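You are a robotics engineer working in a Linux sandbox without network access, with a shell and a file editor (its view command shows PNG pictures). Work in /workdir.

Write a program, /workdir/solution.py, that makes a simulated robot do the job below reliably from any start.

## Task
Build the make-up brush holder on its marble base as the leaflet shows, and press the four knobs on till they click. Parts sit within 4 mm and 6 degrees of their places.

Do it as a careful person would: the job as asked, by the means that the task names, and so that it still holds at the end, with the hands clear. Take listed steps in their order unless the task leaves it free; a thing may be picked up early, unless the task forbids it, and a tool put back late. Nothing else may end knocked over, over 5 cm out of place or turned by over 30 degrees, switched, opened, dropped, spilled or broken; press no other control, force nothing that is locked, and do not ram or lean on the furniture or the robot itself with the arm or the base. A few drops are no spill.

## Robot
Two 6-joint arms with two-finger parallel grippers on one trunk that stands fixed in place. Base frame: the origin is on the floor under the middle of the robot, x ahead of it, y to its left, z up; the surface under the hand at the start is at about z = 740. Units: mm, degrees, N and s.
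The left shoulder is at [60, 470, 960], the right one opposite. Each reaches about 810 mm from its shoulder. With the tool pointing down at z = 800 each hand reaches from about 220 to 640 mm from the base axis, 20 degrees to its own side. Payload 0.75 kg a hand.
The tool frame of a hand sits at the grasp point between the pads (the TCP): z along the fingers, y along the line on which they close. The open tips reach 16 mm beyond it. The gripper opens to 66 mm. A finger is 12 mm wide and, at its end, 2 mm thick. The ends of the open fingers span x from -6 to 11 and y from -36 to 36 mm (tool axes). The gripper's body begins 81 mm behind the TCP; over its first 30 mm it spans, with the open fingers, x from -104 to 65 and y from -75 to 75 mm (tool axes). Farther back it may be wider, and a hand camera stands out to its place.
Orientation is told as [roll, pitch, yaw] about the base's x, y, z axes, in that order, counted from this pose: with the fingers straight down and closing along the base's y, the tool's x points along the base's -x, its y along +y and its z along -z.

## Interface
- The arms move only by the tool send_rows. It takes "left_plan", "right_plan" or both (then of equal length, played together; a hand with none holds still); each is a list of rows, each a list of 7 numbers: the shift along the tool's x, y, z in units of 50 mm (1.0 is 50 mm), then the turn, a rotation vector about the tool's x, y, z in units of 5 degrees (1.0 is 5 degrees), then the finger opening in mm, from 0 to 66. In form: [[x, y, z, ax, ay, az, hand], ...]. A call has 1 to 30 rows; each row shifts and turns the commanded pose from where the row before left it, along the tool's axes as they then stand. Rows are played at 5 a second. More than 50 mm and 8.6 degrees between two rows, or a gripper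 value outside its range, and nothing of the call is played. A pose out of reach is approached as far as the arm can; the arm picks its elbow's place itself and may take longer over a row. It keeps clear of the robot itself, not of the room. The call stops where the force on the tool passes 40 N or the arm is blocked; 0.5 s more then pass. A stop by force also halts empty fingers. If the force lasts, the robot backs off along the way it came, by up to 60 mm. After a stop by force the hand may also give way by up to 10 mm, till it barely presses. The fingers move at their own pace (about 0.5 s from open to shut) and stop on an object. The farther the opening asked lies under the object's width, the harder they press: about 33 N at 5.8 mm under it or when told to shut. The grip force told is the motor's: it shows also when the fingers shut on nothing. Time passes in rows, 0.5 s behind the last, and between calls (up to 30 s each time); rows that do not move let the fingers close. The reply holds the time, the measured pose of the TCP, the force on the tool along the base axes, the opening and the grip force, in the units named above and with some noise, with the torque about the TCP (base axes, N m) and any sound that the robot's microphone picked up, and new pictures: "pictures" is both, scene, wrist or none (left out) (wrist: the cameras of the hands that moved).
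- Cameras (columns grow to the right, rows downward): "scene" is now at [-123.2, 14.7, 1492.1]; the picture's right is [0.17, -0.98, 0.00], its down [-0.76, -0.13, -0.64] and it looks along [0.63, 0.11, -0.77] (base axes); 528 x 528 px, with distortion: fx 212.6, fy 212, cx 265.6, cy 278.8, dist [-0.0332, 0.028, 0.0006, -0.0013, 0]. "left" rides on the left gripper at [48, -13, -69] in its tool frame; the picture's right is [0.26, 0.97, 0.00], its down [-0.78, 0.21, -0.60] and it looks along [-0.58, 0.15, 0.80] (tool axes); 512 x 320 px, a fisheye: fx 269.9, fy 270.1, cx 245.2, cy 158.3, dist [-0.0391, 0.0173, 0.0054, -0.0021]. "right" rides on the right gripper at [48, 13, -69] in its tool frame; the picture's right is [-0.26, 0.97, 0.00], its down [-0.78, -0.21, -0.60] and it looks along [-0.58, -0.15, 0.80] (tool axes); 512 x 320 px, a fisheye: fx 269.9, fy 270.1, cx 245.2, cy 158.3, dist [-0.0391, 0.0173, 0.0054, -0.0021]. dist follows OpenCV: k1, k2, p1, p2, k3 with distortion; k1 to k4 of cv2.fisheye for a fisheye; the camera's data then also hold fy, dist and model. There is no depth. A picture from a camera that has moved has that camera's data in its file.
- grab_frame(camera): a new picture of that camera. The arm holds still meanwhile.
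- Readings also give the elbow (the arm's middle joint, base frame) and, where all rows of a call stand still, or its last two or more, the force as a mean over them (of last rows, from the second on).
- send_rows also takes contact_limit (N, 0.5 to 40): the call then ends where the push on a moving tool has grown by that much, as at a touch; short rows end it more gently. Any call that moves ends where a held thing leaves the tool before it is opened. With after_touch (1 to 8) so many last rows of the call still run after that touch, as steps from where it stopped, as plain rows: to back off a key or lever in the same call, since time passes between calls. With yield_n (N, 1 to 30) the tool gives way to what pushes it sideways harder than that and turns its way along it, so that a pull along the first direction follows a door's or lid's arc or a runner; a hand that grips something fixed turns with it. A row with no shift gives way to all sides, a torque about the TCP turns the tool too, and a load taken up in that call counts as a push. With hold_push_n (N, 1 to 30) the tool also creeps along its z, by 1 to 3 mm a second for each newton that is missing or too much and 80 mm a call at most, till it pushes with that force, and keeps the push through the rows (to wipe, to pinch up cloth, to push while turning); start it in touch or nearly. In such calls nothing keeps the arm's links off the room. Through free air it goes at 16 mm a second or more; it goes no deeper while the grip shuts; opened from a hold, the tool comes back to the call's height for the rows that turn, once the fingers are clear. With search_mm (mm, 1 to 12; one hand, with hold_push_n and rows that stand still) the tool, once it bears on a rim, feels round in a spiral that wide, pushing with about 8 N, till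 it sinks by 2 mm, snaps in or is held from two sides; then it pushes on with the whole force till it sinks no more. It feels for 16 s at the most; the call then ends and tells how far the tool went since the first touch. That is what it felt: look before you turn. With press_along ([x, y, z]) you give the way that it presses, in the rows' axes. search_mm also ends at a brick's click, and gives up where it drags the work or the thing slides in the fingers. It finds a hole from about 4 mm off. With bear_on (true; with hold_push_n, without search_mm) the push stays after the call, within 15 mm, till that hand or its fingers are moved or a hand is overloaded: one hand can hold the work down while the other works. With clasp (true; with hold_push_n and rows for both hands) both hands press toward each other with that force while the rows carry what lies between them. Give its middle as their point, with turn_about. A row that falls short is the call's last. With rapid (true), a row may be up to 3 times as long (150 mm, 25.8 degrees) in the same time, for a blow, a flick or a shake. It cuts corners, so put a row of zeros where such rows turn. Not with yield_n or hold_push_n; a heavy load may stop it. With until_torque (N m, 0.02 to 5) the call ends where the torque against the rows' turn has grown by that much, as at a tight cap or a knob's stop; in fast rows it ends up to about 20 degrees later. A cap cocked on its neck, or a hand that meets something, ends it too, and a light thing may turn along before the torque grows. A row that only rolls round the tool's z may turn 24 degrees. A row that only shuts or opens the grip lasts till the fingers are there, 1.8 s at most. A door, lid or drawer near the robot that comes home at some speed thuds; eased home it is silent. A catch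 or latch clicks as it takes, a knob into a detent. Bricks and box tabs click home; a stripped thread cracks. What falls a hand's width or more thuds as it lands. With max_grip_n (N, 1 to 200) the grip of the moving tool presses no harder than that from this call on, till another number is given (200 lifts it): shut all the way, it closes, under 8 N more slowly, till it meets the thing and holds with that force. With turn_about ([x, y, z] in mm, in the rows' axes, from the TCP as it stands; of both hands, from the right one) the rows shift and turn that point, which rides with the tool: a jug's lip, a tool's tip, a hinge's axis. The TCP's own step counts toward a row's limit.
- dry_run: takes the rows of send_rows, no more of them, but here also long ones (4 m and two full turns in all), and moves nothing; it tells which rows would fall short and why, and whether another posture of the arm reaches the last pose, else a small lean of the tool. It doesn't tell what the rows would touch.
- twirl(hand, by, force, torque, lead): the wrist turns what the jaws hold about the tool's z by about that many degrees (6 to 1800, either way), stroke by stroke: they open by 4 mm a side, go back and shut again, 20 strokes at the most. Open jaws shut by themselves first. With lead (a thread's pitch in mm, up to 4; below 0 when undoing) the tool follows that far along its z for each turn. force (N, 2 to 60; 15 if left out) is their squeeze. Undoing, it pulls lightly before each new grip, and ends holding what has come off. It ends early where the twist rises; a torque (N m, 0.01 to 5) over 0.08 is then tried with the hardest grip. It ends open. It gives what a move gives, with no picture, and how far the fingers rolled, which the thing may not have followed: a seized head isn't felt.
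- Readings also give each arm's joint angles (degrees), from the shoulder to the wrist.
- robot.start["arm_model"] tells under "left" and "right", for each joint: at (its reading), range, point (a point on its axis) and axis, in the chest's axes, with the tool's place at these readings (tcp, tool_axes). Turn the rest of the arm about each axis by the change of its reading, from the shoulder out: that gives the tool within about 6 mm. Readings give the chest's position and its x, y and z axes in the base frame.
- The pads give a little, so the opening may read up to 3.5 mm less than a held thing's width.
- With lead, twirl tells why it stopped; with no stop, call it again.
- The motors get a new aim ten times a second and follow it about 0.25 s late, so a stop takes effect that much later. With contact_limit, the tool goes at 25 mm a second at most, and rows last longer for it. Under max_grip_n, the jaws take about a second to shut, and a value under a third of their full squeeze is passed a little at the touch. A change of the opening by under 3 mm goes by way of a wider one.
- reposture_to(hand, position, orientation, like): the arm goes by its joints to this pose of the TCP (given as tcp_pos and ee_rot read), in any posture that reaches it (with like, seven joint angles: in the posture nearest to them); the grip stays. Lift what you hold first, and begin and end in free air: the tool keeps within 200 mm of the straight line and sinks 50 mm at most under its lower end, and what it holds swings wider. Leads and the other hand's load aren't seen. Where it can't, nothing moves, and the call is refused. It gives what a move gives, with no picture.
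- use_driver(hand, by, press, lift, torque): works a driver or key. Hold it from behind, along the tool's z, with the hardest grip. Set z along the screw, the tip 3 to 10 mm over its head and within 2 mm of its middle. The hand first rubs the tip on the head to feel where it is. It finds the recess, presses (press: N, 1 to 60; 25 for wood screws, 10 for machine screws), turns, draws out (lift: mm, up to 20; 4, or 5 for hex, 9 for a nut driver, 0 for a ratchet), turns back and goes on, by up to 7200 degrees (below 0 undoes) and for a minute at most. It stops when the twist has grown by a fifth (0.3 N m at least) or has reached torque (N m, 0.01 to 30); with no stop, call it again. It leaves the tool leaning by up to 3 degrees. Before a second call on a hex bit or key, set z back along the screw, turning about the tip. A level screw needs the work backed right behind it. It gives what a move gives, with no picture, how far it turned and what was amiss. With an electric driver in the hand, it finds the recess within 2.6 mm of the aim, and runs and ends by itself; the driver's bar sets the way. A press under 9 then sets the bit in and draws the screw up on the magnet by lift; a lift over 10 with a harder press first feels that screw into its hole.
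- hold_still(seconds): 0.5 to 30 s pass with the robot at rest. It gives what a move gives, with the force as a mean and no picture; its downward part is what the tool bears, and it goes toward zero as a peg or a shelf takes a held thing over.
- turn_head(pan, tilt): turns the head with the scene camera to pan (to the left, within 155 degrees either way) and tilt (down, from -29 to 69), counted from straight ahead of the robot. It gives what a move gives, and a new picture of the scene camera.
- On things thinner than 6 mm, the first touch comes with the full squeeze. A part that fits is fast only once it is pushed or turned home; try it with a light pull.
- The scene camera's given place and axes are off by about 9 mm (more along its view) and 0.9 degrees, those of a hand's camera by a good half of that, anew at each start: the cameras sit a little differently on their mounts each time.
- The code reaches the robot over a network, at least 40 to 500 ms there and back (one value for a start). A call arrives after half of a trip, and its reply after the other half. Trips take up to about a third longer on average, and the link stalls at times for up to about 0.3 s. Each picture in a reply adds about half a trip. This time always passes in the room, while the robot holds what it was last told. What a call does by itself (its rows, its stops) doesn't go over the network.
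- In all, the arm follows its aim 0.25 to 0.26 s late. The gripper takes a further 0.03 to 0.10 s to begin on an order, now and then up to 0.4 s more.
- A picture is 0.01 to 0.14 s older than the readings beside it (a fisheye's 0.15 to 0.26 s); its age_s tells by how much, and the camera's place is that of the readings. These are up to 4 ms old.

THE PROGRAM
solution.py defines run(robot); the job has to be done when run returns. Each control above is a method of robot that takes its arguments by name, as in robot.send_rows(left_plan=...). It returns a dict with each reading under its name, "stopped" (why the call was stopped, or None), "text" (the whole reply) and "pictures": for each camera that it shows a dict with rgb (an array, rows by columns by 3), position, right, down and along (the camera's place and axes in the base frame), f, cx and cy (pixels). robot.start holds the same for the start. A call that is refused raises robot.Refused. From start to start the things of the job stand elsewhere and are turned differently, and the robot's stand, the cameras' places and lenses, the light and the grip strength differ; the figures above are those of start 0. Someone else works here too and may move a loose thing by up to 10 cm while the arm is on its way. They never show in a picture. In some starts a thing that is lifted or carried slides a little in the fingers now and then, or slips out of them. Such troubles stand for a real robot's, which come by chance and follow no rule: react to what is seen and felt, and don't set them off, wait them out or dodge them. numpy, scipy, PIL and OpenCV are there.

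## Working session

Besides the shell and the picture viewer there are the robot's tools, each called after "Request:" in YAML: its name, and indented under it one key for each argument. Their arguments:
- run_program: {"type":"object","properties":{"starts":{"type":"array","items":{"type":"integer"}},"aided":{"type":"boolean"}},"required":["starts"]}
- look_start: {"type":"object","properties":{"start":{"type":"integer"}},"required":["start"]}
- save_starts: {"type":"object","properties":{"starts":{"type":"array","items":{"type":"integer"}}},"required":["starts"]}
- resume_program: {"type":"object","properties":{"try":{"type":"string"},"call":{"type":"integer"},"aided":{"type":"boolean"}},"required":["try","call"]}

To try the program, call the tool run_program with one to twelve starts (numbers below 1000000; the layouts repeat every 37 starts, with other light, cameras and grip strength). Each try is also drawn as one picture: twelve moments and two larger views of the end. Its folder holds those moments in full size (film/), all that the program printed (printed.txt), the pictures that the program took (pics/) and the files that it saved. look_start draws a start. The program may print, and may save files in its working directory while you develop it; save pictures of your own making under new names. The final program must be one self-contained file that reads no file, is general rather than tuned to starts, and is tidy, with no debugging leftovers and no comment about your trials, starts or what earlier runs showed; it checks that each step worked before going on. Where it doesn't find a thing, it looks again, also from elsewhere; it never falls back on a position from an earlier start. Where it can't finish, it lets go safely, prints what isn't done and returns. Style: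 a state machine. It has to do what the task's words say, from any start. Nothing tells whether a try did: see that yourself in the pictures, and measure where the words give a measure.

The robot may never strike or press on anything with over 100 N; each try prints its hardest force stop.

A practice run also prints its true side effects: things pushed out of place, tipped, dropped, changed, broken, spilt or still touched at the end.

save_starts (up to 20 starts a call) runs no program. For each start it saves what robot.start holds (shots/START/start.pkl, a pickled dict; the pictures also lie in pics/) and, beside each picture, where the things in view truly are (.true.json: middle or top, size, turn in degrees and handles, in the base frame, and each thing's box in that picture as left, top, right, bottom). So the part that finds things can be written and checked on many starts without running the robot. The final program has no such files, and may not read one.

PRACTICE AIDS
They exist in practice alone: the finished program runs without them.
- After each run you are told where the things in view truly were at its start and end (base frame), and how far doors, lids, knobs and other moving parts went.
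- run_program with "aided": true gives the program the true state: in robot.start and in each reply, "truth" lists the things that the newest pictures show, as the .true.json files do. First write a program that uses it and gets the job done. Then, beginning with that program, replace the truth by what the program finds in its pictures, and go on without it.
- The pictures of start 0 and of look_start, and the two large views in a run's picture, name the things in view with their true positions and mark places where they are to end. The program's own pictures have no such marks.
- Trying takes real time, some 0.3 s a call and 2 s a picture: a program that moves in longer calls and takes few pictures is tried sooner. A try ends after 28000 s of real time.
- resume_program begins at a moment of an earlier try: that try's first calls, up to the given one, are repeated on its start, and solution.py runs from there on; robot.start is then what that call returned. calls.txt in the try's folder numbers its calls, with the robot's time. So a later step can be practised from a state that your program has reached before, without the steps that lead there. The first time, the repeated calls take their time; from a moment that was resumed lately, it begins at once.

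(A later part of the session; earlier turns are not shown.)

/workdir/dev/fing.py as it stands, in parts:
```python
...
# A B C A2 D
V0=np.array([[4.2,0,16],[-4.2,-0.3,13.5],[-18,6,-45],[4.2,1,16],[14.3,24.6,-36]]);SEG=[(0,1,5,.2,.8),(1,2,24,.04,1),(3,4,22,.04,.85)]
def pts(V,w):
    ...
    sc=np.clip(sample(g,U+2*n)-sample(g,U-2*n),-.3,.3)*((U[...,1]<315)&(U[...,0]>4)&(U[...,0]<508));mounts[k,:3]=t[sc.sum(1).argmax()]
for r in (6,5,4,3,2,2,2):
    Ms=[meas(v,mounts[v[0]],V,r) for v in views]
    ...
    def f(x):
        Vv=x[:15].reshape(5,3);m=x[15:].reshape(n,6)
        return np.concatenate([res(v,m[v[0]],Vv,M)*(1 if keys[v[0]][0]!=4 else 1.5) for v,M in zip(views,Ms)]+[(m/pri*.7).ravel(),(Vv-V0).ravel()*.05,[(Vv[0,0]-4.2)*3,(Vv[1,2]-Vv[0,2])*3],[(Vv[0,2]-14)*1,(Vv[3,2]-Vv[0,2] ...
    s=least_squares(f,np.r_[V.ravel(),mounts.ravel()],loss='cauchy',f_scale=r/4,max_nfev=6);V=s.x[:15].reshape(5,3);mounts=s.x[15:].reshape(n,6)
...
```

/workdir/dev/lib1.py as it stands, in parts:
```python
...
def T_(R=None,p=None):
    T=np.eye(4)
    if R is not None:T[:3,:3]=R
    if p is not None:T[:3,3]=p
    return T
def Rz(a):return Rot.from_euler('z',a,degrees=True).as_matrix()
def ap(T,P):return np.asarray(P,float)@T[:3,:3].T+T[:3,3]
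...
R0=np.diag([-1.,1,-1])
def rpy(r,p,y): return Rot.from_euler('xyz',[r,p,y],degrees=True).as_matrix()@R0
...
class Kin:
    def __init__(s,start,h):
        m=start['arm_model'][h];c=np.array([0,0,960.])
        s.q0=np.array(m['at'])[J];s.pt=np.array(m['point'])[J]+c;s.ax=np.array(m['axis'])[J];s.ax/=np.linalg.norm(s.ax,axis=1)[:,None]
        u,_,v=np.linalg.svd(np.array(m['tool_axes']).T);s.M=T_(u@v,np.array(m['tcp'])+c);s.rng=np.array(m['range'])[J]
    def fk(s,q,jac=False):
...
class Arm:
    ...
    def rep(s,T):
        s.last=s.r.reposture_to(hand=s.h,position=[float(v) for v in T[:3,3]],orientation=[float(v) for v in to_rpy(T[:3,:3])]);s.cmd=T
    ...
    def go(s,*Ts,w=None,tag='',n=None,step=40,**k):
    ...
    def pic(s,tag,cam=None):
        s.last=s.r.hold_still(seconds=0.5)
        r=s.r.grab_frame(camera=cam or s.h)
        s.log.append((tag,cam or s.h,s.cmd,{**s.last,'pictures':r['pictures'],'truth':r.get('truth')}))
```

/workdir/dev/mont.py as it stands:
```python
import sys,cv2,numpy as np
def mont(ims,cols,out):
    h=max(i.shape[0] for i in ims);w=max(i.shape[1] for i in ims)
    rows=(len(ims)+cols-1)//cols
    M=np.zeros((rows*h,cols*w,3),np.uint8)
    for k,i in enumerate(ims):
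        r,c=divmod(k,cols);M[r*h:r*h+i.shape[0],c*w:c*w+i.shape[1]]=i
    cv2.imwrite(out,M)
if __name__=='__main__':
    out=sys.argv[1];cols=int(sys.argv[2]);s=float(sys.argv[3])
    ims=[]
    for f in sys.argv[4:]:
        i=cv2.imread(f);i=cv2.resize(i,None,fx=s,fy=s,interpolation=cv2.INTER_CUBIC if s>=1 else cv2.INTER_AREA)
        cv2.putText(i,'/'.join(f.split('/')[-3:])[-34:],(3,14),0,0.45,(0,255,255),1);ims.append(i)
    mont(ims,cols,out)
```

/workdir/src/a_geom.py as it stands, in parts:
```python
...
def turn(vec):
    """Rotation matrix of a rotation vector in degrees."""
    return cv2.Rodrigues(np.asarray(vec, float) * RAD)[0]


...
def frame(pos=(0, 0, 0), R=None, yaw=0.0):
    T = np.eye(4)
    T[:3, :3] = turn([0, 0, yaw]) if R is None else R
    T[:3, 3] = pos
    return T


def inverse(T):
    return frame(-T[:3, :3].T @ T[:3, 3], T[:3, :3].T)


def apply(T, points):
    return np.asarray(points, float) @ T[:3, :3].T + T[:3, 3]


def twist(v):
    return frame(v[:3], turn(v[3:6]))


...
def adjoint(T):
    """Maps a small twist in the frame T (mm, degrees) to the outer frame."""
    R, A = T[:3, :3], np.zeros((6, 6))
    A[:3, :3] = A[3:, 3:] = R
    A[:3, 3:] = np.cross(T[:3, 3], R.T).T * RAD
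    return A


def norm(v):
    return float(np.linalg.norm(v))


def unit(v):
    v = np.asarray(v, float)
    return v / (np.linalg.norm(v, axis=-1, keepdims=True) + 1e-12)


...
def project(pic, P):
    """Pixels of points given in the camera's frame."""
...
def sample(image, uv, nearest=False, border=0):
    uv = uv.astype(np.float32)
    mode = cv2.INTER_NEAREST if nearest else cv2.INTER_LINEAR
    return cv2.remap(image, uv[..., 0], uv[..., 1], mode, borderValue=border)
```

```bash
cd /workdir; python - <<'E'
s=open('dev/fing.py').read()
s=s.replace("V0=np.array([[4.2,0,16],[-4.2,-0.3,13.5],[-18,6,-45],[4.2,1,16],[14.3,24.6,-36]])","V0=np.array([[6.4,0,16],[-1.1,0,16],[-22.8,6.2,-45],[7.8,1.6,17],[19,24.5,-36]])").replace("(Vv[0,0]-4.2)*3,","(Vv[0,0]-6.4)*30,").replace("(Vv[0,2]-14)*1","(Vv[0,2]-16)*30").replace("(6,5,4,3,2,2,2)","(4,3,2,2,2)").replace("(0,1,5,.2,.8)","(0,1,5,.25,.8)")
open('dev/fing.py','w').write(s)
E
python dev/fing.py | cut -c1-200
```

```text
4 0.09388071865697128
3 0.07053972376992751
2 0.06797381927074198
2 0.06641548746266658
2 0.06482292091747793
[[  6.4    0.    16.  ]
 [ -0.86   0.    16.01]
 [-23.25   6.25 -45.  ]
 [  8.9    2.2   16.09]
 [ 19.28  24.84 -36.  ]]
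[ 0.38  0.36 -0.56 -0.07 -0.06 -0.09] [2.74 2.64 7.01 0.29 0.35 0.24]
[0.04, 0.06, 0.08, 0.06, 0.08, 0.06, 0.07, 0.05, 0.07, 0.08, 0.05, 0.05, 0.04, 0.07, 0.04, 0.04, 0.07, 0.05, 0.04, 0.05, 0.06, 0.06, 0.06, 0.06, 0.05, 0.07, 0.06, 0.06, 0.06, 0.05, 0.07, 0.05, 0.05, 0
left 6.881032487491045 [-0.66 -1.49 -5.99  0.21  0.49 -0.1 ]
right 7.302910595314654 [ 0.27 -1.7   2.94 -0.78 -0.3  -0.18]
[-12.85 -12.66 -12.33 -11.1  -10.56  -8.07  -6.1   -5.99  -5.94  -5.43  -4.81  -4.25  -4.01  -3.99  -3.9   -3.64  -3.07  -1.95  -1.69  -0.75  -0.64
  -0.59   0.05   1.89   2.06   2.77   2.83   2.94   3.07   3.46   4.11   4.45   4.59   4.76   5.06   5.67  10.34  13.03  14.38  16.39]
```

```bash
cd /workdir; cat > src/b_shapes.py <<'E'


# ---------------------------------------------------------------- shapes of the parts

# How the logarithm of (red, green, blue) changes on stepping off a material.
OFF_GOLD = (0.0, -0.7, 0.7)
OFF_PINK = (-0.5, 1.0, -0.5)
OFF_TEAL = (0.8, -0.8, 0.0)
OFF_WHITE = (0.3, -0.25, -0.35)
OFF_GREY = (0.9, 0.0, -0.9)
OFF_BLACK = (0.6, 0.3, 0.0)
DARKER = (-0.33, -0.33, -0.33)
ANY = (0.0, 0.0, 0.0)

BASE_HALF, BASE_HEIGHT = 60.0, 17.0
PITCH, SOCKET_HALF, SOCKET_DEPTH = 44.0, 8.3, 12.0
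GROOVE_HALF, GROOVE_WIDTH, GROOVE_DEPTH = 38.9, 3.8, 8.0
POST_HALF, POST_BODY, POST_HEIGHT, PIN_RADIUS = 8.0, 95.0, 112.0, 3.0
PLATE_HALF = 1.5
PANE_SIZE, DIVIDER_SIZE = (79.0, 83.0), (77.0, 80.0)
FRAME_HALF, FRAME_INNER, FRAME_HEIGHT, HOLE_RADIUS = 54.0, 35.0, 6.0, 3.6
KNOB_RADIUS, KNOB_HEIGHT = 9.0, 18.0


class Shape:
    """Edge points of a part, with the boxes that hide what lies behind it."""

    def __init__(self, colour):
        self.colour = colour
        self.rows = np.zeros((0, 20))  # point, tangent, two face normals, two contrasts, share, step
        self.boxes = []
        self.profile = None

    def edge(self, a, b, n1, n2, crease=ANY, rim=None, step=3.0, margin=1.0, worth=None):
        """A straight edge between two faces; crease is the contrast from the first to the second."""
        a, b = np.array(a, float), np.array(b, float)
        length = norm(b - a)
        count = max(1, int((length - 2 * margin) / step) + 1)
        along = np.linspace(margin, length - margin, count) if count > 1 else np.array([length / 2])
        worth = min(count, 1 + length / 30) if worth is None else worth
        rest = np.r_[unit(b - a), n1, n2, self.colour if rim is None else rim, crease, worth / count, step]
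        points = a + np.outer(along, unit(b - a))
        self.rows = np.r_[self.rows, np.c_[points, np.tile(rest, (count, 1))]]

    def loop(self, corners, z, facing=1, trim=1.0, **options):
        """The edges round a level face; corners run anticlockwise round the solid."""
        for a, b in zip(corners, np.roll(corners, -1, 0)):
            out = unit([b[1] - a[1], a[0] - b[0], 0])
            self.edge((*a, z), (*b, z), (0, 0, facing), out, margin=trim, **options)

    def ring(self, centre, radius, z, facing=1, hole=False, count=12, **options):
        angles = np.arange(count) * 2 * np.pi / count * (-1 if hole else 1)
        corners = np.c_[np.cos(angles), np.sin(angles)] * radius / np.cos(np.pi / count) + centre
        self.loop(corners, z, facing, worth=3 / count, step=9.0, trim=0.0, **options)

    def box(self, low, high):
        self.boxes.append((low, high))

    def seen_from(self, eye):
        """Rows of point, tangent, outward direction, contrast, share, step and a mark for rims."""
        r = self.rows
        view = eye - r[:, :3]
        first, second = (view * r[:, 6:9]).sum(1) > 0, (view * r[:, 9:12]).sum(1) > 0
        rim = (first ^ second)[:, None]
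        out = np.where(rim, r[:, 6:9] + r[:, 9:12], r[:, 9:12] - r[:, 6:9])
        rows = np.c_[r[:, :6], out, np.where(rim, r[:, 12:15], r[:, 15:18]), r[:, 18:20], rim][first | second]
        return rows if self.profile is None else np.r_[rows, self.round_rim(eye)]

    def round_rim(self, eye):
        """The outline of the turned portion, whose profile holds radius, height and slope."""
        radius, z, slope = self.profile.T
        out_r, out_z = np.cos(slope * RAD), np.sin(slope * RAD)
        c = (out_r * radius + out_z * (z - eye[2])) / (out_r * norm(eye[:2]) + 1e-9)
        keep = np.tile(abs(c) < 1, 2)
        swing = np.arccos(np.clip(c, -1, 1))
        phi = np.arctan2(eye[1], eye[0]) + np.r_[swing, -swing]
        radial = np.c_[np.cos(phi), np.sin(phi)]
        points = np.c_[radial * np.tile(radius, 2)[:, None], np.tile(z, 2)]
        normal = np.c_[radial * np.tile(out_r, 2)[:, None], np.tile(out_z, 2)]
        rest = np.tile(np.r_[self.colour, 0.3, 1.5, 1.0], (len(phi), 1))
        return np.c_[points, unit(np.cross(normal, eye - points)), normal, rest][keep]


def rectangle(half_x, half_y, centre=(0, 0)):
    return np.array([(-half_x, -half_y), (half_x, -half_y), (half_x, half_y), (-half_x, half_y)]) + centre


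CORNERS = rectangle(PITCH, PITCH)


def base_shape():
    """Origin in the middle of the top face."""
    s = Shape(OFF_GREY)
    s.loop(rectangle(BASE_HALF, BASE_HALF), 0, trim=6.0, step=4.0, crease=DARKER)
    for corner in CORNERS:
        s.loop(rectangle(SOCKET_HALF, SOCKET_HALF, corner)[::-1], 0, crease=DARKER, rim=DARKER, step=2.5)
    w, n = GROOVE_WIDTH / 2, GROOVE_HALF
    arm = np.array([(w, -w, 0), (n, -w, 0), (n, w, 0)])
    cross = np.concatenate([arm @ turn([0, 0, 90 * k]).T for k in range(4)])[::-1, :2]
    s.loop(cross, 0, crease=DARKER, rim=DARKER, trim=1.5)
    return s


def plate_shape(size, colour, slot=None):
    """Origin in the middle of the lower edge, x along it; slot gives the heights of the cut."""
    s = Shape(colour)
    w, h, t = size[0] / 2, size[1], PLATE_HALF
    spans = [(-w, w)] if slot is None else [(-w, -4.0), (4.0, w)]
    for y in (-1, 1):
        for x in (-1, 1):
            s.edge((x * w, y * t, 0), (x * w, y * t, h), (0, y, 0), (x, 0, 0), margin=2.5)
            if slot:
                s.edge((x * 1.9, y * t, slot[0]), (x * 1.9, y * t, slot[1]), (0, y, 0), (-x, 0, 0), margin=5.0)
        for a, b in spans:
            s.edge((a, y * t, h), (b, y * t, h), (0, y, 0), (0, 0, 1), margin=2.5)
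            s.edge((a, y * t, 0), (b, y * t, 0), (0, y, 0), (0, 0, -1), margin=2.5)
    for x in (-1, 1):
        s.edge((x * w, -t, h), (x * w, t, h), (x, 0, 0), (0, 0, 1), worth=0.5)
    if slot is None:
        s.box((-w, -t, 0), (w, t, h))
    else:
        s.box((-w, -t, 0), (-1.9, t, h))
        s.box((1.9, -t, 0), (w, t, h))
        s.box((-3, -t, slot[1] % h), (3, t, slot[0] or h))
    return s


def post_shape():
    """Origin in the middle of the foot."""
    s = Shape(OFF_GOLD)
    a, g, top = POST_HALF, 1.9, POST_BODY
    for k in range(4):
        R = turn([0, 0, 90 * k])
        x, y = R[:, 0], R[:, 1]
        s.edge(a * (x + y), a * (x + y) + top * UP, x, y, margin=3.0)
        for side in (-1, 1):
            lip = a * x + side * g * y
            s.edge(lip, lip + top * UP, x, -side * y, crease=DARKER, rim=DARKER, margin=4.0, step=4.0, worth=2)
            for z, facing in ((0, -UP), (top, UP)):
                s.edge(lip + z * UP, a * (x + side * y) + z * UP, x, facing, step=1.5, margin=1.4, worth=0.7)
    s.profile = np.array([(PIN_RADIUS, top + z, 0) for z in (3, 5, 7, 9, 11)])
    s.box((-a, -a, 0), (a, a, top))
    s.box((-2, -2, top), (2, 2, POST_HEIGHT))
    return s


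def frame_shape():
    """Origin in the middle of the underside."""
    s = Shape(OFF_GOLD)
    a, b, h = FRAME_HALF, FRAME_INNER, FRAME_HEIGHT
    for z, facing in ((h, 1), (0, -1)):
        s.loop(rectangle(a, a), z, facing, trim=6.0, step=4.0)
        s.loop(rectangle(b, b)[::-1], z, facing, trim=4.0, step=4.0)
    for corner in CORNERS:
        s.ring(corner, HOLE_RADIUS, h, hole=True, crease=DARKER, rim=DARKER)
    for low, high in (((-a, -a), (a, -b)), ((-a, b), (a, a)), ((-a, -b), (-b, b)), ((b, -b), (a, b))):
        s.box((*low, 0), (*high, h))
    return s


def knob_shape():
    """Origin in the middle of the foot: a cylinder with a half ball on it."""
    s = Shape(OFF_WHITE)
    r, neck = KNOB_RADIUS, KNOB_HEIGHT - KNOB_RADIUS
    dome = [(r * np.cos(a * RAD), neck + r * np.sin(a * RAD), a) for a in range(3, 90, 6)]
    s.profile = np.array([(r, z, 0) for z in np.linspace(1.5, neck - 1, 4)] + dome)
    for angle in range(0, 360, 20):
        out, along = turn([0, 0, angle])[:, :2].T
        s.edge(r * out - along, r * out + along, out, -UP, worth=0.3)
    s.box((-6, -6, 0), (6, 6, 15))
    return s


def board_shape(half_x, half_y):
    """The felt on a board; origin in its middle."""
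    s = Shape(OFF_GREY)
    s.loop(rectangle(half_x, half_y), 0, trim=6.0, step=6.0, crease=OFF_GREY)
    return s


# One finger: x and z as in the tool's frame, y outward from its tip's inner face.
FINGER_EDGES = (((6.4, 0, 16), (-0.86, 0, 16), (0, -0.5, 1)),
                ((-1.7, 0.25, 13.6), (-23.25, 6.25, -45), (-1, -1, 0.3)),
                ((9.3, 3.1, 14), (17.7, 21.4, -28.2), (1, 1, 0.5)))
FINGER_HULLS = ([(7, 0, 16), (-1, 0, 16), (9, 2.2, 16), (-1, 2.2, 16), (19, 5, -38), (20, 25, -38),
                 (-20, 5, -38), (-20, 25, -38)],
                [(x, y, z) for y in (5, 29) for x, z in ((19, -38), (26, -45), (28, -53), (24, -60), (20, -62),
                                                         (-26, -62), (-20, -38))],
                [(x, y, z) for x in (-26, 20) for y in (6, 32) for z in (-60, -85)])
BODY_HULLS = ([(x, y, z) for x in (-22, 22) for y in (-75, 75) for z in (-81, -110)],
              [(x, y, z) for x in (-30, 30) for y in (-32, 32) for z in (-81, -230)],
              [(x, y, z) for x in (-106, -30) for y in (-26, 26) for z in (-81, -140)],
              [(x, y, z) for x in (22, 68) for y in (-28, 28) for z in (-58, -100)])


def finger_hulls(width):
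    return [(np.array(h) + (0, width / 2, 0)) * (1, side, 1) for h in FINGER_HULLS for side in (-1, 1)]


def fingers_shape(width):
    s = Shape(OFF_BLACK)
    for side in (-1, 1):
        for a, b, out in FINGER_EDGES:
            a, b = ((np.array(p) + (0, width / 2, 0)) * (1, side, 1) for p in (a, b))
            towards = unit(np.array([48, 0, -69]) - (a + b) / 2)
            across = unit(np.cross(b - a, towards))
            across *= np.sign(across @ (np.array(out) * (1, side, 1)))
            s.edge(a, b, 0.2 * across + towards, 0.2 * across - towards, step=2.0, margin=1.8, worth=norm(b - a) / 7)
    return s
E
cat > src/c_filter.py <<'E'


# ---------------------------------------------------------------- what is known of the poses

class Belief:
    """A Kalman filter over the arms' errors and the poses of the cameras and the parts."""

    def __init__(self):
        self.cov = np.zeros((0, 0))
        self.members = []

    def join(self, member, size):
        start = len(self.cov)
        self.cov = np.pad(self.cov, (0, size))
        self.members.append(member)
        return slice(start, start + size)

    def forget(self, slot, sigmas):
        self.cov[slot, :] = self.cov[:, slot] = 0
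        self.loosen(slot, sigmas)

    def loosen(self, slot, sigmas):
        self.cov[slot, slot] += np.diag(np.square(np.asarray(sigmas, float)))

    def root(self):
        values, vectors = np.linalg.eigh((self.cov + self.cov.T) / 2)
        keep = values > 1e-9
        return vectors[:, keep] * np.sqrt(values[keep])

    def correct(self, change):
        for member in self.members:
            member.correct(change[member.slot])

    def save(self):
        return [member.local.copy() for member in self.members], self.cov.copy()

    def restore(self, saved):
        for member, local in zip(self.members, saved[0]):
            member.local = local.copy()
        self.cov = saved[1].copy()


class Body:
    """A frame whose pose in its parent's frame is uncertain."""

    def __init__(self, belief, name, shape=None):
        self.belief, self.name, self.shape = belief, name, shape
        self.slot = belief.join(self, 6)
        self.parent, self.local, self.found = None, np.eye(4), False

    def put(self, parent, local, sigmas):
        self.parent, self.local, self.found = parent, local, True
        self.belief.forget(self.slot, sigmas)

    def loosen(self, sigmas):
        self.belief.loosen(self.slot, sigmas)

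    def correct(self, change):
        self.local = self.local @ twist(change)

    def pose(self):
        return self.local if self.parent is None else self.parent.pose() @ self.local

    def place(self):
        return self.pose()[:3, 3]

    def slope(self):
        """How the pose's twist about the world's origin depends on the filter's state."""
        A = np.zeros((6, len(self.belief.cov))) if self.parent is None else self.parent.slope()
        A[:, self.slot] += adjoint(self.pose())
        return A

    def spread(self, other):
        """Standard deviations of this pose relative to another, in this frame."""
        A = adjoint(inverse(self.pose())) @ (self.slope() - other.slope())
        return np.sqrt(np.maximum(np.diag(A @ self.belief.cov @ A.T), 0))


class Chain:
    """An arm's kinematics; its state holds the joints' offsets and how they give under weight."""

    JOINTS = [0, 1, 3, 4, 5, 6]
    OFFSET_SIGMAS = [1.2, 1.2, 1.2, 1.8, 1.8, 1.8]
    GIVE = [0.0, 0.0, 0.0, 0.0]
    GIVE_SIGMAS = [0.3, 0.3, 1.0, 1.0]

    def __init__(self, belief, start, side):
        model, chest = start["arm_model"][side], np.array(start["chest position"])
        self.zero = np.array(model["at"])[self.JOINTS]
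        self.limits = np.array(model["range"])[self.JOINTS]
        self.points = np.array(model["point"])[self.JOINTS] + chest
        self.axes = unit(np.array(model["axis"])[self.JOINTS])
        u, _, v = np.linalg.svd(np.array(model["tool_axes"]).T)
        self.home = frame(model["tcp"] + chest, u @ v)
        self.belief, self.slot = belief, belief.join(self, 10)
        self.local = np.r_[np.zeros(6), self.GIVE]
        belief.forget(self.slot, self.OFFSET_SIGMAS + self.GIVE_SIGMAS)
        self.q, self.cache = self.zero.copy(), (None, None)

    def walk(self, q):
        """The tool's pose, and the joints' points and axes, at angles q."""
        T, points, axes = np.eye(4), np.zeros((6, 3)), np.zeros((6, 3))
        for j, (point, axis) in enumerate(zip(self.points, self.axes)):
            points[j], axes[j] = apply(T, point), T[:3, :3] @ axis
            R = turn(axis * (q[j] - self.zero[j]))
            T = T @ frame(point - R @ point, R)
        return T @ self.home, points, axes

    def forward(self, q):
        return self.walk(q)[0]

    def jacobian(self, q, point=None):
        T, points, axes = self.walk(q)
        point = T[:3, 3] if point is None else point
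        return T, np.r_[np.cross(axes, point - points).T * RAD, axes.T]

    def solve(self, T, q):
        """The angles near q that give pose T, or None."""
        q = np.array(q, float)
        for _ in range(40):
            now, J = self.jacobian(q)
            miss = gap(now, T)
            if abs(miss).max() < 1e-3:
                return q
            step = np.linalg.solve(J.T @ J + 1e-6 * np.eye(6), J.T @ miss)
            q += step * min(1.0, 20 / abs(step).max())
        return None

    def loads(self, q):
        """The rough torques of the arm's weight on the four joints that bear it."""
        T, points, axes = self.walk(q)
        masses = ((2, points[2], 0.55), (3, points[4], 0.6), (5, apply(T, (-8, 0, -110)), 0.85))
        return np.array([sum(np.cross(p - points[j], -UP) @ axes[j] * m for last, p, m in masses if j <= last)
                         for j in range(1, 5)]) * 0.00981

    def bent(self, q):
        """The true angles at readings q."""
        return q + self.local[:6] + np.r_[0, self.local[6:] * self.loads(q), 0]

    def correct(self, change):
        self.local = self.local + change

    def pose(self):
        key = self.q.tobytes() + self.local.tobytes()
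        if self.cache[0] != key:
            self.cache = key, self.forward(self.bent(self.q))
        return self.cache[1]

    def slope(self):
        J = self.jacobian(self.bent(self.q), np.zeros(3))[1]
        A = np.zeros((6, len(self.belief.cov)))
        A[:, self.slot] = np.c_[J, J[:, 1:5] * self.loads(self.q)]
        return A


class View:
    """One picture, and the fit of the parts' edges to it."""

    PIXEL_SIGMA = 0.4

    def __init__(self, pic, camera, bodies, hulls):
        self.pic, self.camera, self.bodies, self.belief = pic, camera, bodies, camera.belief
        self.image = cv2.GaussianBlur(pic["rgb"].astype(np.float32), (0, 0), 0.6)
        self.rng = np.random.default_rng(0)
        self.hidden = np.zeros(self.image.shape[:2], np.uint8)
        for hull in hulls:
            self.cover(hull)
        self.hidden[cv2.blur(pic["rgb"].max(-1), (3, 3)) < 7] = 1
        self.hidden = cv2.dilate(self.hidden, np.ones((7, 7), np.uint8))
        self.support = {}

    def pixels(self, points):
        return project(self.pic, apply(inverse(self.camera.pose()), points))

    def cover(self, hull):
        """Marks the pixels behind a convex piece of a hand."""
        P = apply(inverse(self.camera.pose()), hull)
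        cloud = np.concatenate([(P[:, None] * t + P[None] * (1 - t)).reshape(-1, 3) for t in (0.15, 0.3, 0.5, 1)])
        cloud = cloud[cloud[:, 2] > 0.15 * np.linalg.norm(cloud, axis=1)]
        if len(cloud) > 2:
            flat = cv2.convexHull((cloud[:, :2] / cloud[:, 2:]).astype(np.float32))[:, 0]
            ends = unit(np.c_[flat, np.ones(len(flat))])
            t = np.linspace(0, 1, 6)[None, :, None]
            rim = (ends[:, None] * (1 - t) + np.roll(ends, -1, 0)[:, None] * t).reshape(-1, 3)
            cv2.fillPoly(self.hidden, [np.round(project(self.pic, rim)).astype(np.int32)], 1)

    def blocked(self, points):
        """Tells which points lie behind a part."""
        eye, result = self.camera.place(), np.zeros(len(points), bool)
        for body in self.bodies:
            if body.shape.boxes and len(points):
                into = inverse(body.pose())
                origin = apply(into, eye)
                ray = apply(into, points) - origin + 1e-9
                boxes = np.array(body.shape.boxes, float)
                a, b = (boxes[:, None, 0] + 0.2 - origin) / ray, (boxes[:, None, 1] - 0.2 - origin) / ray
                enter, leave = np.minimum(a, b).max(-1), np.maximum(a, b).min(-1)
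                result |= ((enter < leave) & (enter < 1) & (leave > 0)).any(0)
        return result

    def edges(self, bodies):
        """The visible edge points of the bodies: pixel, normal, contrast, share, slope and owner."""
        C = self.camera.pose()
        rows = []
        for k, body in enumerate(bodies):
            T = body.pose()
            r = body.shape.seen_from(apply(inverse(T), C[:3, 3]))
            R = T[:3, :3].T
            rows.append(np.c_[apply(T, r[:, :3]), r[:, 3:6] @ R, r[:, 6:9] @ R, r[:, 9:], np.full(len(r), k)])
        r = np.concatenate(rows)
        r = r[unit(r[:, :3] - C[:3, 3]) @ C[:3, 2] > 0.3]
        uv = self.pixels(r[:, :3])
        inside = ((uv > 3) & (uv < np.array(self.hidden.shape[::-1]) - 4)).all(1)
        r, uv = r[inside], uv[inside]
        keep = (self.hidden[uv[:, 1].astype(int), uv[:, 0].astype(int)] == 0) & ~self.blocked(r[:, :3])
        r, uv = r[keep], uv[keep]
        rate = np.stack([self.pixels(r[:, :3] + 0.05 * e) - uv for e in np.eye(3)], -1) / 0.05
        along = np.einsum("nij,nj->ni", rate, r[:, 3:6])
        normal = unit(np.c_[-along[:, 1], along[:, 0]])
        pull = np.einsum("ni,nij->nj", normal, rate)
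        sign = np.where((pull * r[:, 6:9]).sum(1) < 0, -1.0, 1.0)[:, None]
        normal, pull = normal * sign, pull * sign
        spacing = np.linalg.norm(along, axis=1) * r[:, 13]
        share = r[:, 12] * np.clip(spacing / 1.5, 0.1, 1) * self.clearness(uv, normal, spacing, r[:, 14] > 0)
        lever = np.c_[pull, np.cross(r[:, :3], pull) * RAD]
        slope, owner, own = np.zeros((len(r), len(self.belief.cov))), r[:, 15].astype(int), self.camera.slope()
        for k, body in enumerate(bodies):
            slope[owner == k] = lever[owner == k] @ (body.slope() - own)
        keep = share > 0
        return uv[keep], normal[keep], r[keep, 9:12], share[keep], slope[keep], owner[keep]

    @staticmethod
    def clearness(uv, normal, spacing, rim):
        """Less trust for edge points with a parallel edge right beside them."""
        uv, normal = uv.astype(np.float32), normal.astype(np.float32)
        tangent = np.c_[-normal[:, 1], normal[:, 0]]
        across = abs(normal @ uv.T - (normal * uv).sum(1)[:, None])
        along = abs(tangent @ uv.T - (tangent * uv).sum(1)[:, None])
        near = (across < 2.8) & (along < 0.6 * spacing[None]) & (abs(normal @ normal.T) > 0.9)
        np.fill_diagonal(near, False)
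        return np.where(near.any(1), np.where(rim, 0.35, 0.1), 1.0)

    def peaks(self, uv, normal, contrast, reach):
        """Offsets and merits of the strongest steps in colour along each normal."""
        steps = np.arange(-reach - 1.5, reach + 1.51, 0.5)
        line = uv[:, None] + normal[:, None] * steps[None, :, None]
        side = np.c_[-normal[:, 1], normal[:, 0]][:, None]
        profile = sum(sample(self.image, line + side * k) for k in (-1.5, 0, 1.5)) / 3
        change = profile[:, 3:] - profile[:, :-3]
        change = (change[:, 1:] + change[:, :-1]) / 2
        size = np.linalg.norm(change, axis=-1)
        relative = change / (profile[:, 2:-2] + 18)
        plain = np.sqrt(np.square(relative).mean(-1))
        fitting = (relative * contrast[:, None]).sum(-1)
        strength = np.where(fitting > -0.25 * plain, 0.7 * plain + np.maximum(fitting, 0), 0.25 * plain)
        strength[sample(self.hidden, line[:, 2:-2], True, 1) > 0] = 0
        a, b, c = size[:, :-2], size[:, 1:-1], size[:, 2:]
        merit = np.square(strength[:, 1:-1])
        merit = merit / (merit + 0.09 ** 2) * ((b >= a) & (b > c))
        offset = steps[3:-3] + 0.25 * (a - c) / np.minimum(a - 2 * b + c, -1e-6)
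        best = np.argsort(-merit, axis=1)[:, :int(3 + reach / 3)]
        return np.take_along_axis(offset, best, 1), np.take_along_axis(merit, best, 1)

    def settle(self, z, B, base, share, offset, merit, widths):
        """Lets the edges slide into the nearest peaks; gives state, information and matches."""
        for width in widths:
            miss = offset - (B @ z - base)[:, None]
            near = merit * np.exp(-0.5 * np.square(miss / width))
            total = near.sum(1)
            weight = share * total / (total + 0.25) / max(self.PIXEL_SIGMA, 0.6 * width) ** 2
            pull = (near * miss).sum(1) / (total + 1e-9)
            information = np.eye(len(z)) + B.T @ (B * weight[:, None])
            z = z + np.linalg.solve(information, B.T @ (weight * pull) - z)
        return z, information, near.max(1)

    def search(self, B, share, offset, merit, reach):
        """The state, among many drawn from the prior, whose edges best meet the peaks."""
        scale = np.sqrt(np.square(B).sum(1).mean())
        widths = [w for w in (4.0, 2.6, 1.7, 1.1) if w < 0.5 * scale] + [0.9, 0.9]
        grid = np.arange(-reach, reach + 0.1, 0.5)
        table = (merit[..., None] * np.exp(-0.5 * np.square((offset[..., None] - grid) / widths[0]))).max(1)
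        table = ((table - table.mean(1, keepdims=True)) * share[:, None]).astype(np.float32)
        table[:, [0, -1]] = 0
        draws = self.rng.normal(0, 1.3, (int(np.clip(400 * scale, 300, 5000)), B.shape[1]))
        draws[:, 8:] *= 0.4
        draws[0] = 0
        cells = np.clip(((draws @ B.T).astype(np.float32) + reach) * 2 + 0.5, 0, len(grid) - 1).astype(np.int32)
        scores = table[np.arange(len(B)), cells].sum(1) - 0.05 * np.square(draws[:, :8]).sum(1)
        results = []
        for k in [0, *np.argsort(-scores)[:int(np.clip(4 * scale, 6, 24))]]:
            z, _, match = self.settle(draws[k], B, 0.0, share, offset, merit, np.repeat(widths, 2))
            results.append((share @ match - 0.12 * z @ z, z))
        return max(results, key=lambda result: result[0])[1]

    def fit(self, bodies, need=0.4, least=3.0):
        """Updates the belief from the bodies' edges; False, and no change, if they are not there."""
        saved, root = self.belief.save(), self.belief.root()
        uv, normal, contrast, share, slope, owner = self.edges(bodies)
        self.support.update({body: (0.0, share[owner == k].sum()) for k, body in enumerate(bodies)})
        if share.sum() < least:
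            return False
        B = slope @ root
        reach = int(np.clip(3.5 * np.sqrt(np.square(B).sum(1)).max(), 4, 45))
        _, values, modes = np.linalg.svd(B, full_matrices=False)
        modes = modes[:max(1, int((values > 0.05 * np.sqrt(len(B))).sum()))].T
        few = slice(None, None, 1 + len(B) // 700)
        found = self.peaks(uv[few], normal[few], contrast[few], reach)
        z = modes @ self.search((B @ modes)[few], share[few] * few.step, *found, reach)
        self.belief.correct(root @ z)
        for widths in ((1.6, 1.6, 1.2, 1.0), (1.0, 0.8, 0.7, 0.7, 0.7)):
            uv, normal, contrast, share, slope, owner = self.edges(bodies)
            if share.sum() < least:
                self.belief.restore(saved)
                return False
            B = slope @ root
            new, information, match = self.settle(z, B, B @ z, share, *self.peaks(uv, normal, contrast, 4), widths)
            self.belief.correct(root @ (new - z))
            z = new
        for k, body in enumerate(bodies):
            mine = share[owner == k]
            self.support[body] = mine @ match[owner == k] / (mine.sum() + 1e-9), mine.sum()
        self.surprise = norm(z)
        if share @ match < need * share.sum() or self.surprise > 7.5:
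            self.belief.restore(saved)
            return False
        self.belief.cov = root @ np.linalg.solve(information, root.T)
        return True
E
cat > dev/build.py <<'E'
import sys,glob
parts=sorted(glob.glob('/workdir/src/[a-z]_*.py'))
s=''.join(open(p).read() for p in parts)
open('/workdir/dev/core.py','w').write(s)
if len(sys.argv)>1:
    open('/workdir/solution.py','w').write(s+''.join('\n\n'+open(p).read() for p in sys.argv[1:] if p!='final'))
E
cat dev/lib1.py > solution.py; cat >> solution.py <<'E'
def aim(K,q,target,dist,heading,tilt,h):
    R=Rz(heading)@Rot.from_euler('y',-tilt,degrees=True).as_matrix()@R0
    s=-1 if h=='left' else 1
    d=np.array([-0.42,-0.11*s,0.9]);d/=np.linalg.norm(d)
    return T_(R,np.array(target)-R@(np.array([48,13*s,-69])+d*dist))
def run(robot):
    log=[];L=Arm(robot,'left',log);R=Arm(robot,'right',log)
    tr={}
    for t in robot.start['truth']:tr.setdefault(t['name'],[]).append(t['centre'])
    base=tr['marble base'][0];rack=np.mean(tr['pink pane']+tr['teal divider'],0);posts=np.mean(tr['grooved post']+tr['top frame']*2,0)
    rng=np.random.default_rng(1)
    R.rep(T_(rpy(0,0,0),[350,-330,1000]));L.rep(T_(rpy(0,0,0),[350,330,1000]))
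    for a,sh,tg,hd in ((L,470,[base,rack],-45),(R,-470,[base,posts],45)):
        a.pic('cal');home=a.cmd
        Ts=[]
        while len(Ts)<22:
            T=aim(a.K,None,tg[len(Ts)//11],rng.uniform(170,300),hd+rng.uniform(-90,90),rng.uniform(-15,40),a.h)
            w=ap(T,[0,0,-200])-[60,sh,960]
            if np.linalg.norm(w)<570 and T[2,3]>890 and ap(T,[65,0,-60])[2]>900 and np.linalg.norm(w[:2])>200 and ap(T,[0,0,-200])[0]<520:Ts.append(T)
        for T in Ts:
            a.go(T,step=30);a.pic('cal')
        a.go(T_(a.cmd[:3,:3],a.cmd[:3,3]+[0,0,30]),home)
    pickle.dump((robot.start,log),open('log.pkl','wb'))
E
python dev/build.py; python -c "import sys;sys.path.insert(0,'dev');import core"
```

```text
(no output)
```

Request:
run_program:
  starts: [4,8,19]
  aided: true

```text
start 4: the program ran to its end; ended at 154 s after 140 calls; force stops 0; side effects: none; picture: runs/006_start4/film.png
truly, at the start (base frame, mm): marble base middle [401.0, 61.0, 748.0], turned 67.0 degrees; pink pane middle [306.0, 412.0, 795.0], turned 6.0 degrees; pink pane middle [310.0, 372.0, 795.0], turned 6.0 degrees; pink pane middle [314.0, 332.0, 795.0], turned 6.0 degrees; pink pane middle [318.0, 292.0, 795.0], turned 6.0 degrees; white divider middle [322.0, 253.0, 793.0], turned 6.0 degrees; teal divider middle [326.0, 213.0, 793.0], turned 6.0 degrees; grooved post middle [430.0, -88.0, 808.0], turned -91.0 degrees; grooved post middle [429.0, -144.0, 808.0], turned -91.0 degrees; grooved post middle [428.0, -200.0, 808.0], turned -91.0 degrees; grooved post middle [427.0, -256.0, 808.0], turned -91.0 degrees; top frame middle [330.0, -115.0, 764.0], turned -91.0 degrees; pearl knob middle [292.0, -223.0, 758.0], turned 46.0 degrees; pearl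 knob middle [520.0, -169.0, 749.0], turned -92.0 degrees; pearl knob middle [588.0, -194.0, 749.0], turned 72.0 degrees; post board middle [357.0, -170.0, 751.0], turned -91.0 degrees
truly, at the end (base frame, mm): marble base middle [401.0, 61.0, 748.0], turned 67.0 degrees; pink pane middle [306.0, 412.0, 795.0], turned 6.0 degrees; pink pane middle [310.0, 372.0, 795.0], turned 6.0 degrees; pink pane middle [314.0, 332.0, 795.0], turned 6.0 degrees; pink pane middle [318.0, 292.0, 795.0], turned 6.0 degrees; white divider middle [322.0, 253.0, 793.0], turned 6.0 degrees; teal divider middle [326.0, 213.0, 793.0], turned 6.0 degrees; grooved post middle [430.0, -88.0, 808.0], turned -91.0 degrees; grooved post middle [429.0, -144.0, 808.0], turned -91.0 degrees; grooved post middle [428.0, -200.0, 808.0], turned -91.0 degrees; grooved post middle [427.0, -256.0, 808.0], turned -91.0 degrees; top frame middle [330.0, -115.0, 764.0], turned -91.0 degrees; pearl knob middle [292.0, -223.0, 758.0], turned 46.0 degrees; pearl knob middle [510.0, 60.0, 749.0], turned -124.0 degrees; pearl knob middle [588.0, -194.0, 749.0], turned 72.0 degrees; pane board middle [316.0, 311.0, 752.0], turned -84.0 degrees

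start 8: the program ran to its end; ended at 193 s after 140 calls; force stops 0; side effects: none; picture: runs/006_start8/film.png
truly, at the start (base frame, mm): marble base middle [401.0, 81.0, 748.0], turned 76.0 degrees; pink pane middle [461.0, 405.0, 795.0], turned 4.0 degrees; pink pane middle [464.0, 365.0, 795.0], turned 4.0 degrees; pink pane middle [467.0, 326.0, 795.0], turned 4.0 degrees; pink pane middle [470.0, 286.0, 795.0], turned 4.0 degrees; white divider middle [473.0, 246.0, 793.0], turned 4.0 degrees; teal divider middle [476.0, 206.0, 793.0], turned 4.0 degrees; grooved post middle [534.0, -72.0, 808.0], turned -91.0 degrees; grooved post middle [533.0, -128.0, 808.0], turned -91.0 degrees; grooved post middle [532.0, -184.0, 808.0], turned -91.0 degrees; grooved post middle [531.0, -240.0, 808.0], turned -91.0 degrees; top frame middle [434.0, -99.0, 764.0], turned -91.0 degrees; pearl knob middle [513.0, -298.0, 749.0], turned 84.0 degrees; pearl knob middle [294.0, 63.0, 749.0], turned 154.0 degrees; pearl knob middle [355.0, -297.0, 749.0], turned -130.0 degrees; pearl knob middle [555.0, 81.0, 749.0], turned -121.0 degrees
truly, at the end (base frame, mm): marble base middle [401.0, 81.0, 748.0], turned 76.0 degrees; pink pane middle [461.0, 405.0, 795.0], turned 4.0 degrees; pink pane middle [464.0, 365.0, 795.0], turned 4.0 degrees; pink pane middle [467.0, 326.0, 795.0], turned 4.0 degrees; pink pane middle [470.0, 286.0, 795.0], turned 4.0 degrees; white divider middle [473.0, 246.0, 793.0], turned 4.0 degrees; teal divider middle [476.0, 206.0, 793.0], turned 4.0 degrees; grooved post middle [534.0, -72.0, 808.0], turned -91.0 degrees; grooved post middle [533.0, -128.0, 808.0], turned -91.0 degrees; grooved post middle [532.0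, -184.0, 808.0], turned -91.0 degrees; grooved post middle [531.0, -240.0, 808.0], turned -91.0 degrees; top frame middle [434.0, -99.0, 764.0], turned -91.0 degrees; pearl knob middle [513.0, -298.0, 749.0], turned 84.0 degrees; pearl knob middle [294.0, 63.0, 749.0], turned 154.0 degrees; pearl knob middle [355.0, -297.0, 749.0], turned -130.0 degrees; pearl knob middle [555.0, 81.0, 749.0], turned -121.0 degrees

start 19: the program ran to its end; ended at 158 s after 140 calls; force stops 0; side effects: none; picture: runs/006_start19/film.png
truly, at the start (base frame, mm): marble base middle [320.0, 65.0, 748.0], turned 10.0 degrees; pink pane middle [455.0, 403.0, 795.0], turned -7.0 degrees; pink pane middle [451.0, 363.0, 795.0], turned -7.0 degrees; pink pane middle [446.0, 323.0, 795.0], turned -7.0 degrees; pink pane middle [441.0, 283.0, 795.0], turned -7.0 degrees; white divider middle [437.0, 244.0, 793.0], turned -7.0 degrees; teal divider middle [432.0, 204.0, 793.0], turned -7.0 degrees; grooved post middle [422.0, -75.0, 808.0], turned -75.0 degrees; grooved post middle [437.0, -130.0, 808.0], turned -75.0 degrees; grooved post middle [451.0, -184.0, 808.0], turned -75.0 degrees; grooved post middle [465.0, -238.0, 808.0], turned -75.0 degrees; top frame middle [333.0, -129.0, 764.0], turned -75.0 degrees; pearl knob middle [440.0, 39.0, 749.0], turned -118.0 degrees; pearl knob middle [317.0, -270.0, 758.0], turned -5.0 degrees; pearl knob middle [395.0, -46.0, 758.0], turned 177.0 degrees; pearl knob middle [517.0, -300.0, 749.0], turned 126.0 degrees
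truly, at the end (base frame, mm): marble base middle [320.0, 65.0, 748.0], turned 10.0 degrees; pink pane middle [455.0, 403.0, 795.0], turned -7.0 degrees; pink pane middle [451.0, 363.0, 795.0], turned -7.0 degrees; pink pane middle [446.0, 323.0, 795.0], turned -7.0 degrees; pink pane middle [441.0, 283.0, 795.0], turned -7.0 degrees; white divider middle [437.0, 244.0, 793.0], turned -7.0 degrees; teal divider middle [432.0, 204.0, 793.0], turned -7.0 degrees; grooved post middle [422.0, -75.0, 808.0], turned -75.0 degrees; grooved post middle [437.0, -130.0, 808.0], turned -75.0 degrees; grooved post middle [451.0, -184.0, 808.0], turned -75.0 degrees; grooved post middle [465.0, -238.0, 808.0], turned -75.0 degrees; top frame middle [333.0, -129.0, 764.0], turned -75.0 degrees; pearl knob middle [440.0, 39.0, 749.0], turned -118.0 degrees; pearl knob middle [317.0, -270.0, 758.0], turned -5.0 degrees; pearl knob middle [395.0, -46.0, 758.0], turned 177.0 degrees; pearl knob middle [517.0, -300.0, 749.0], turned 126.0 degrees
```

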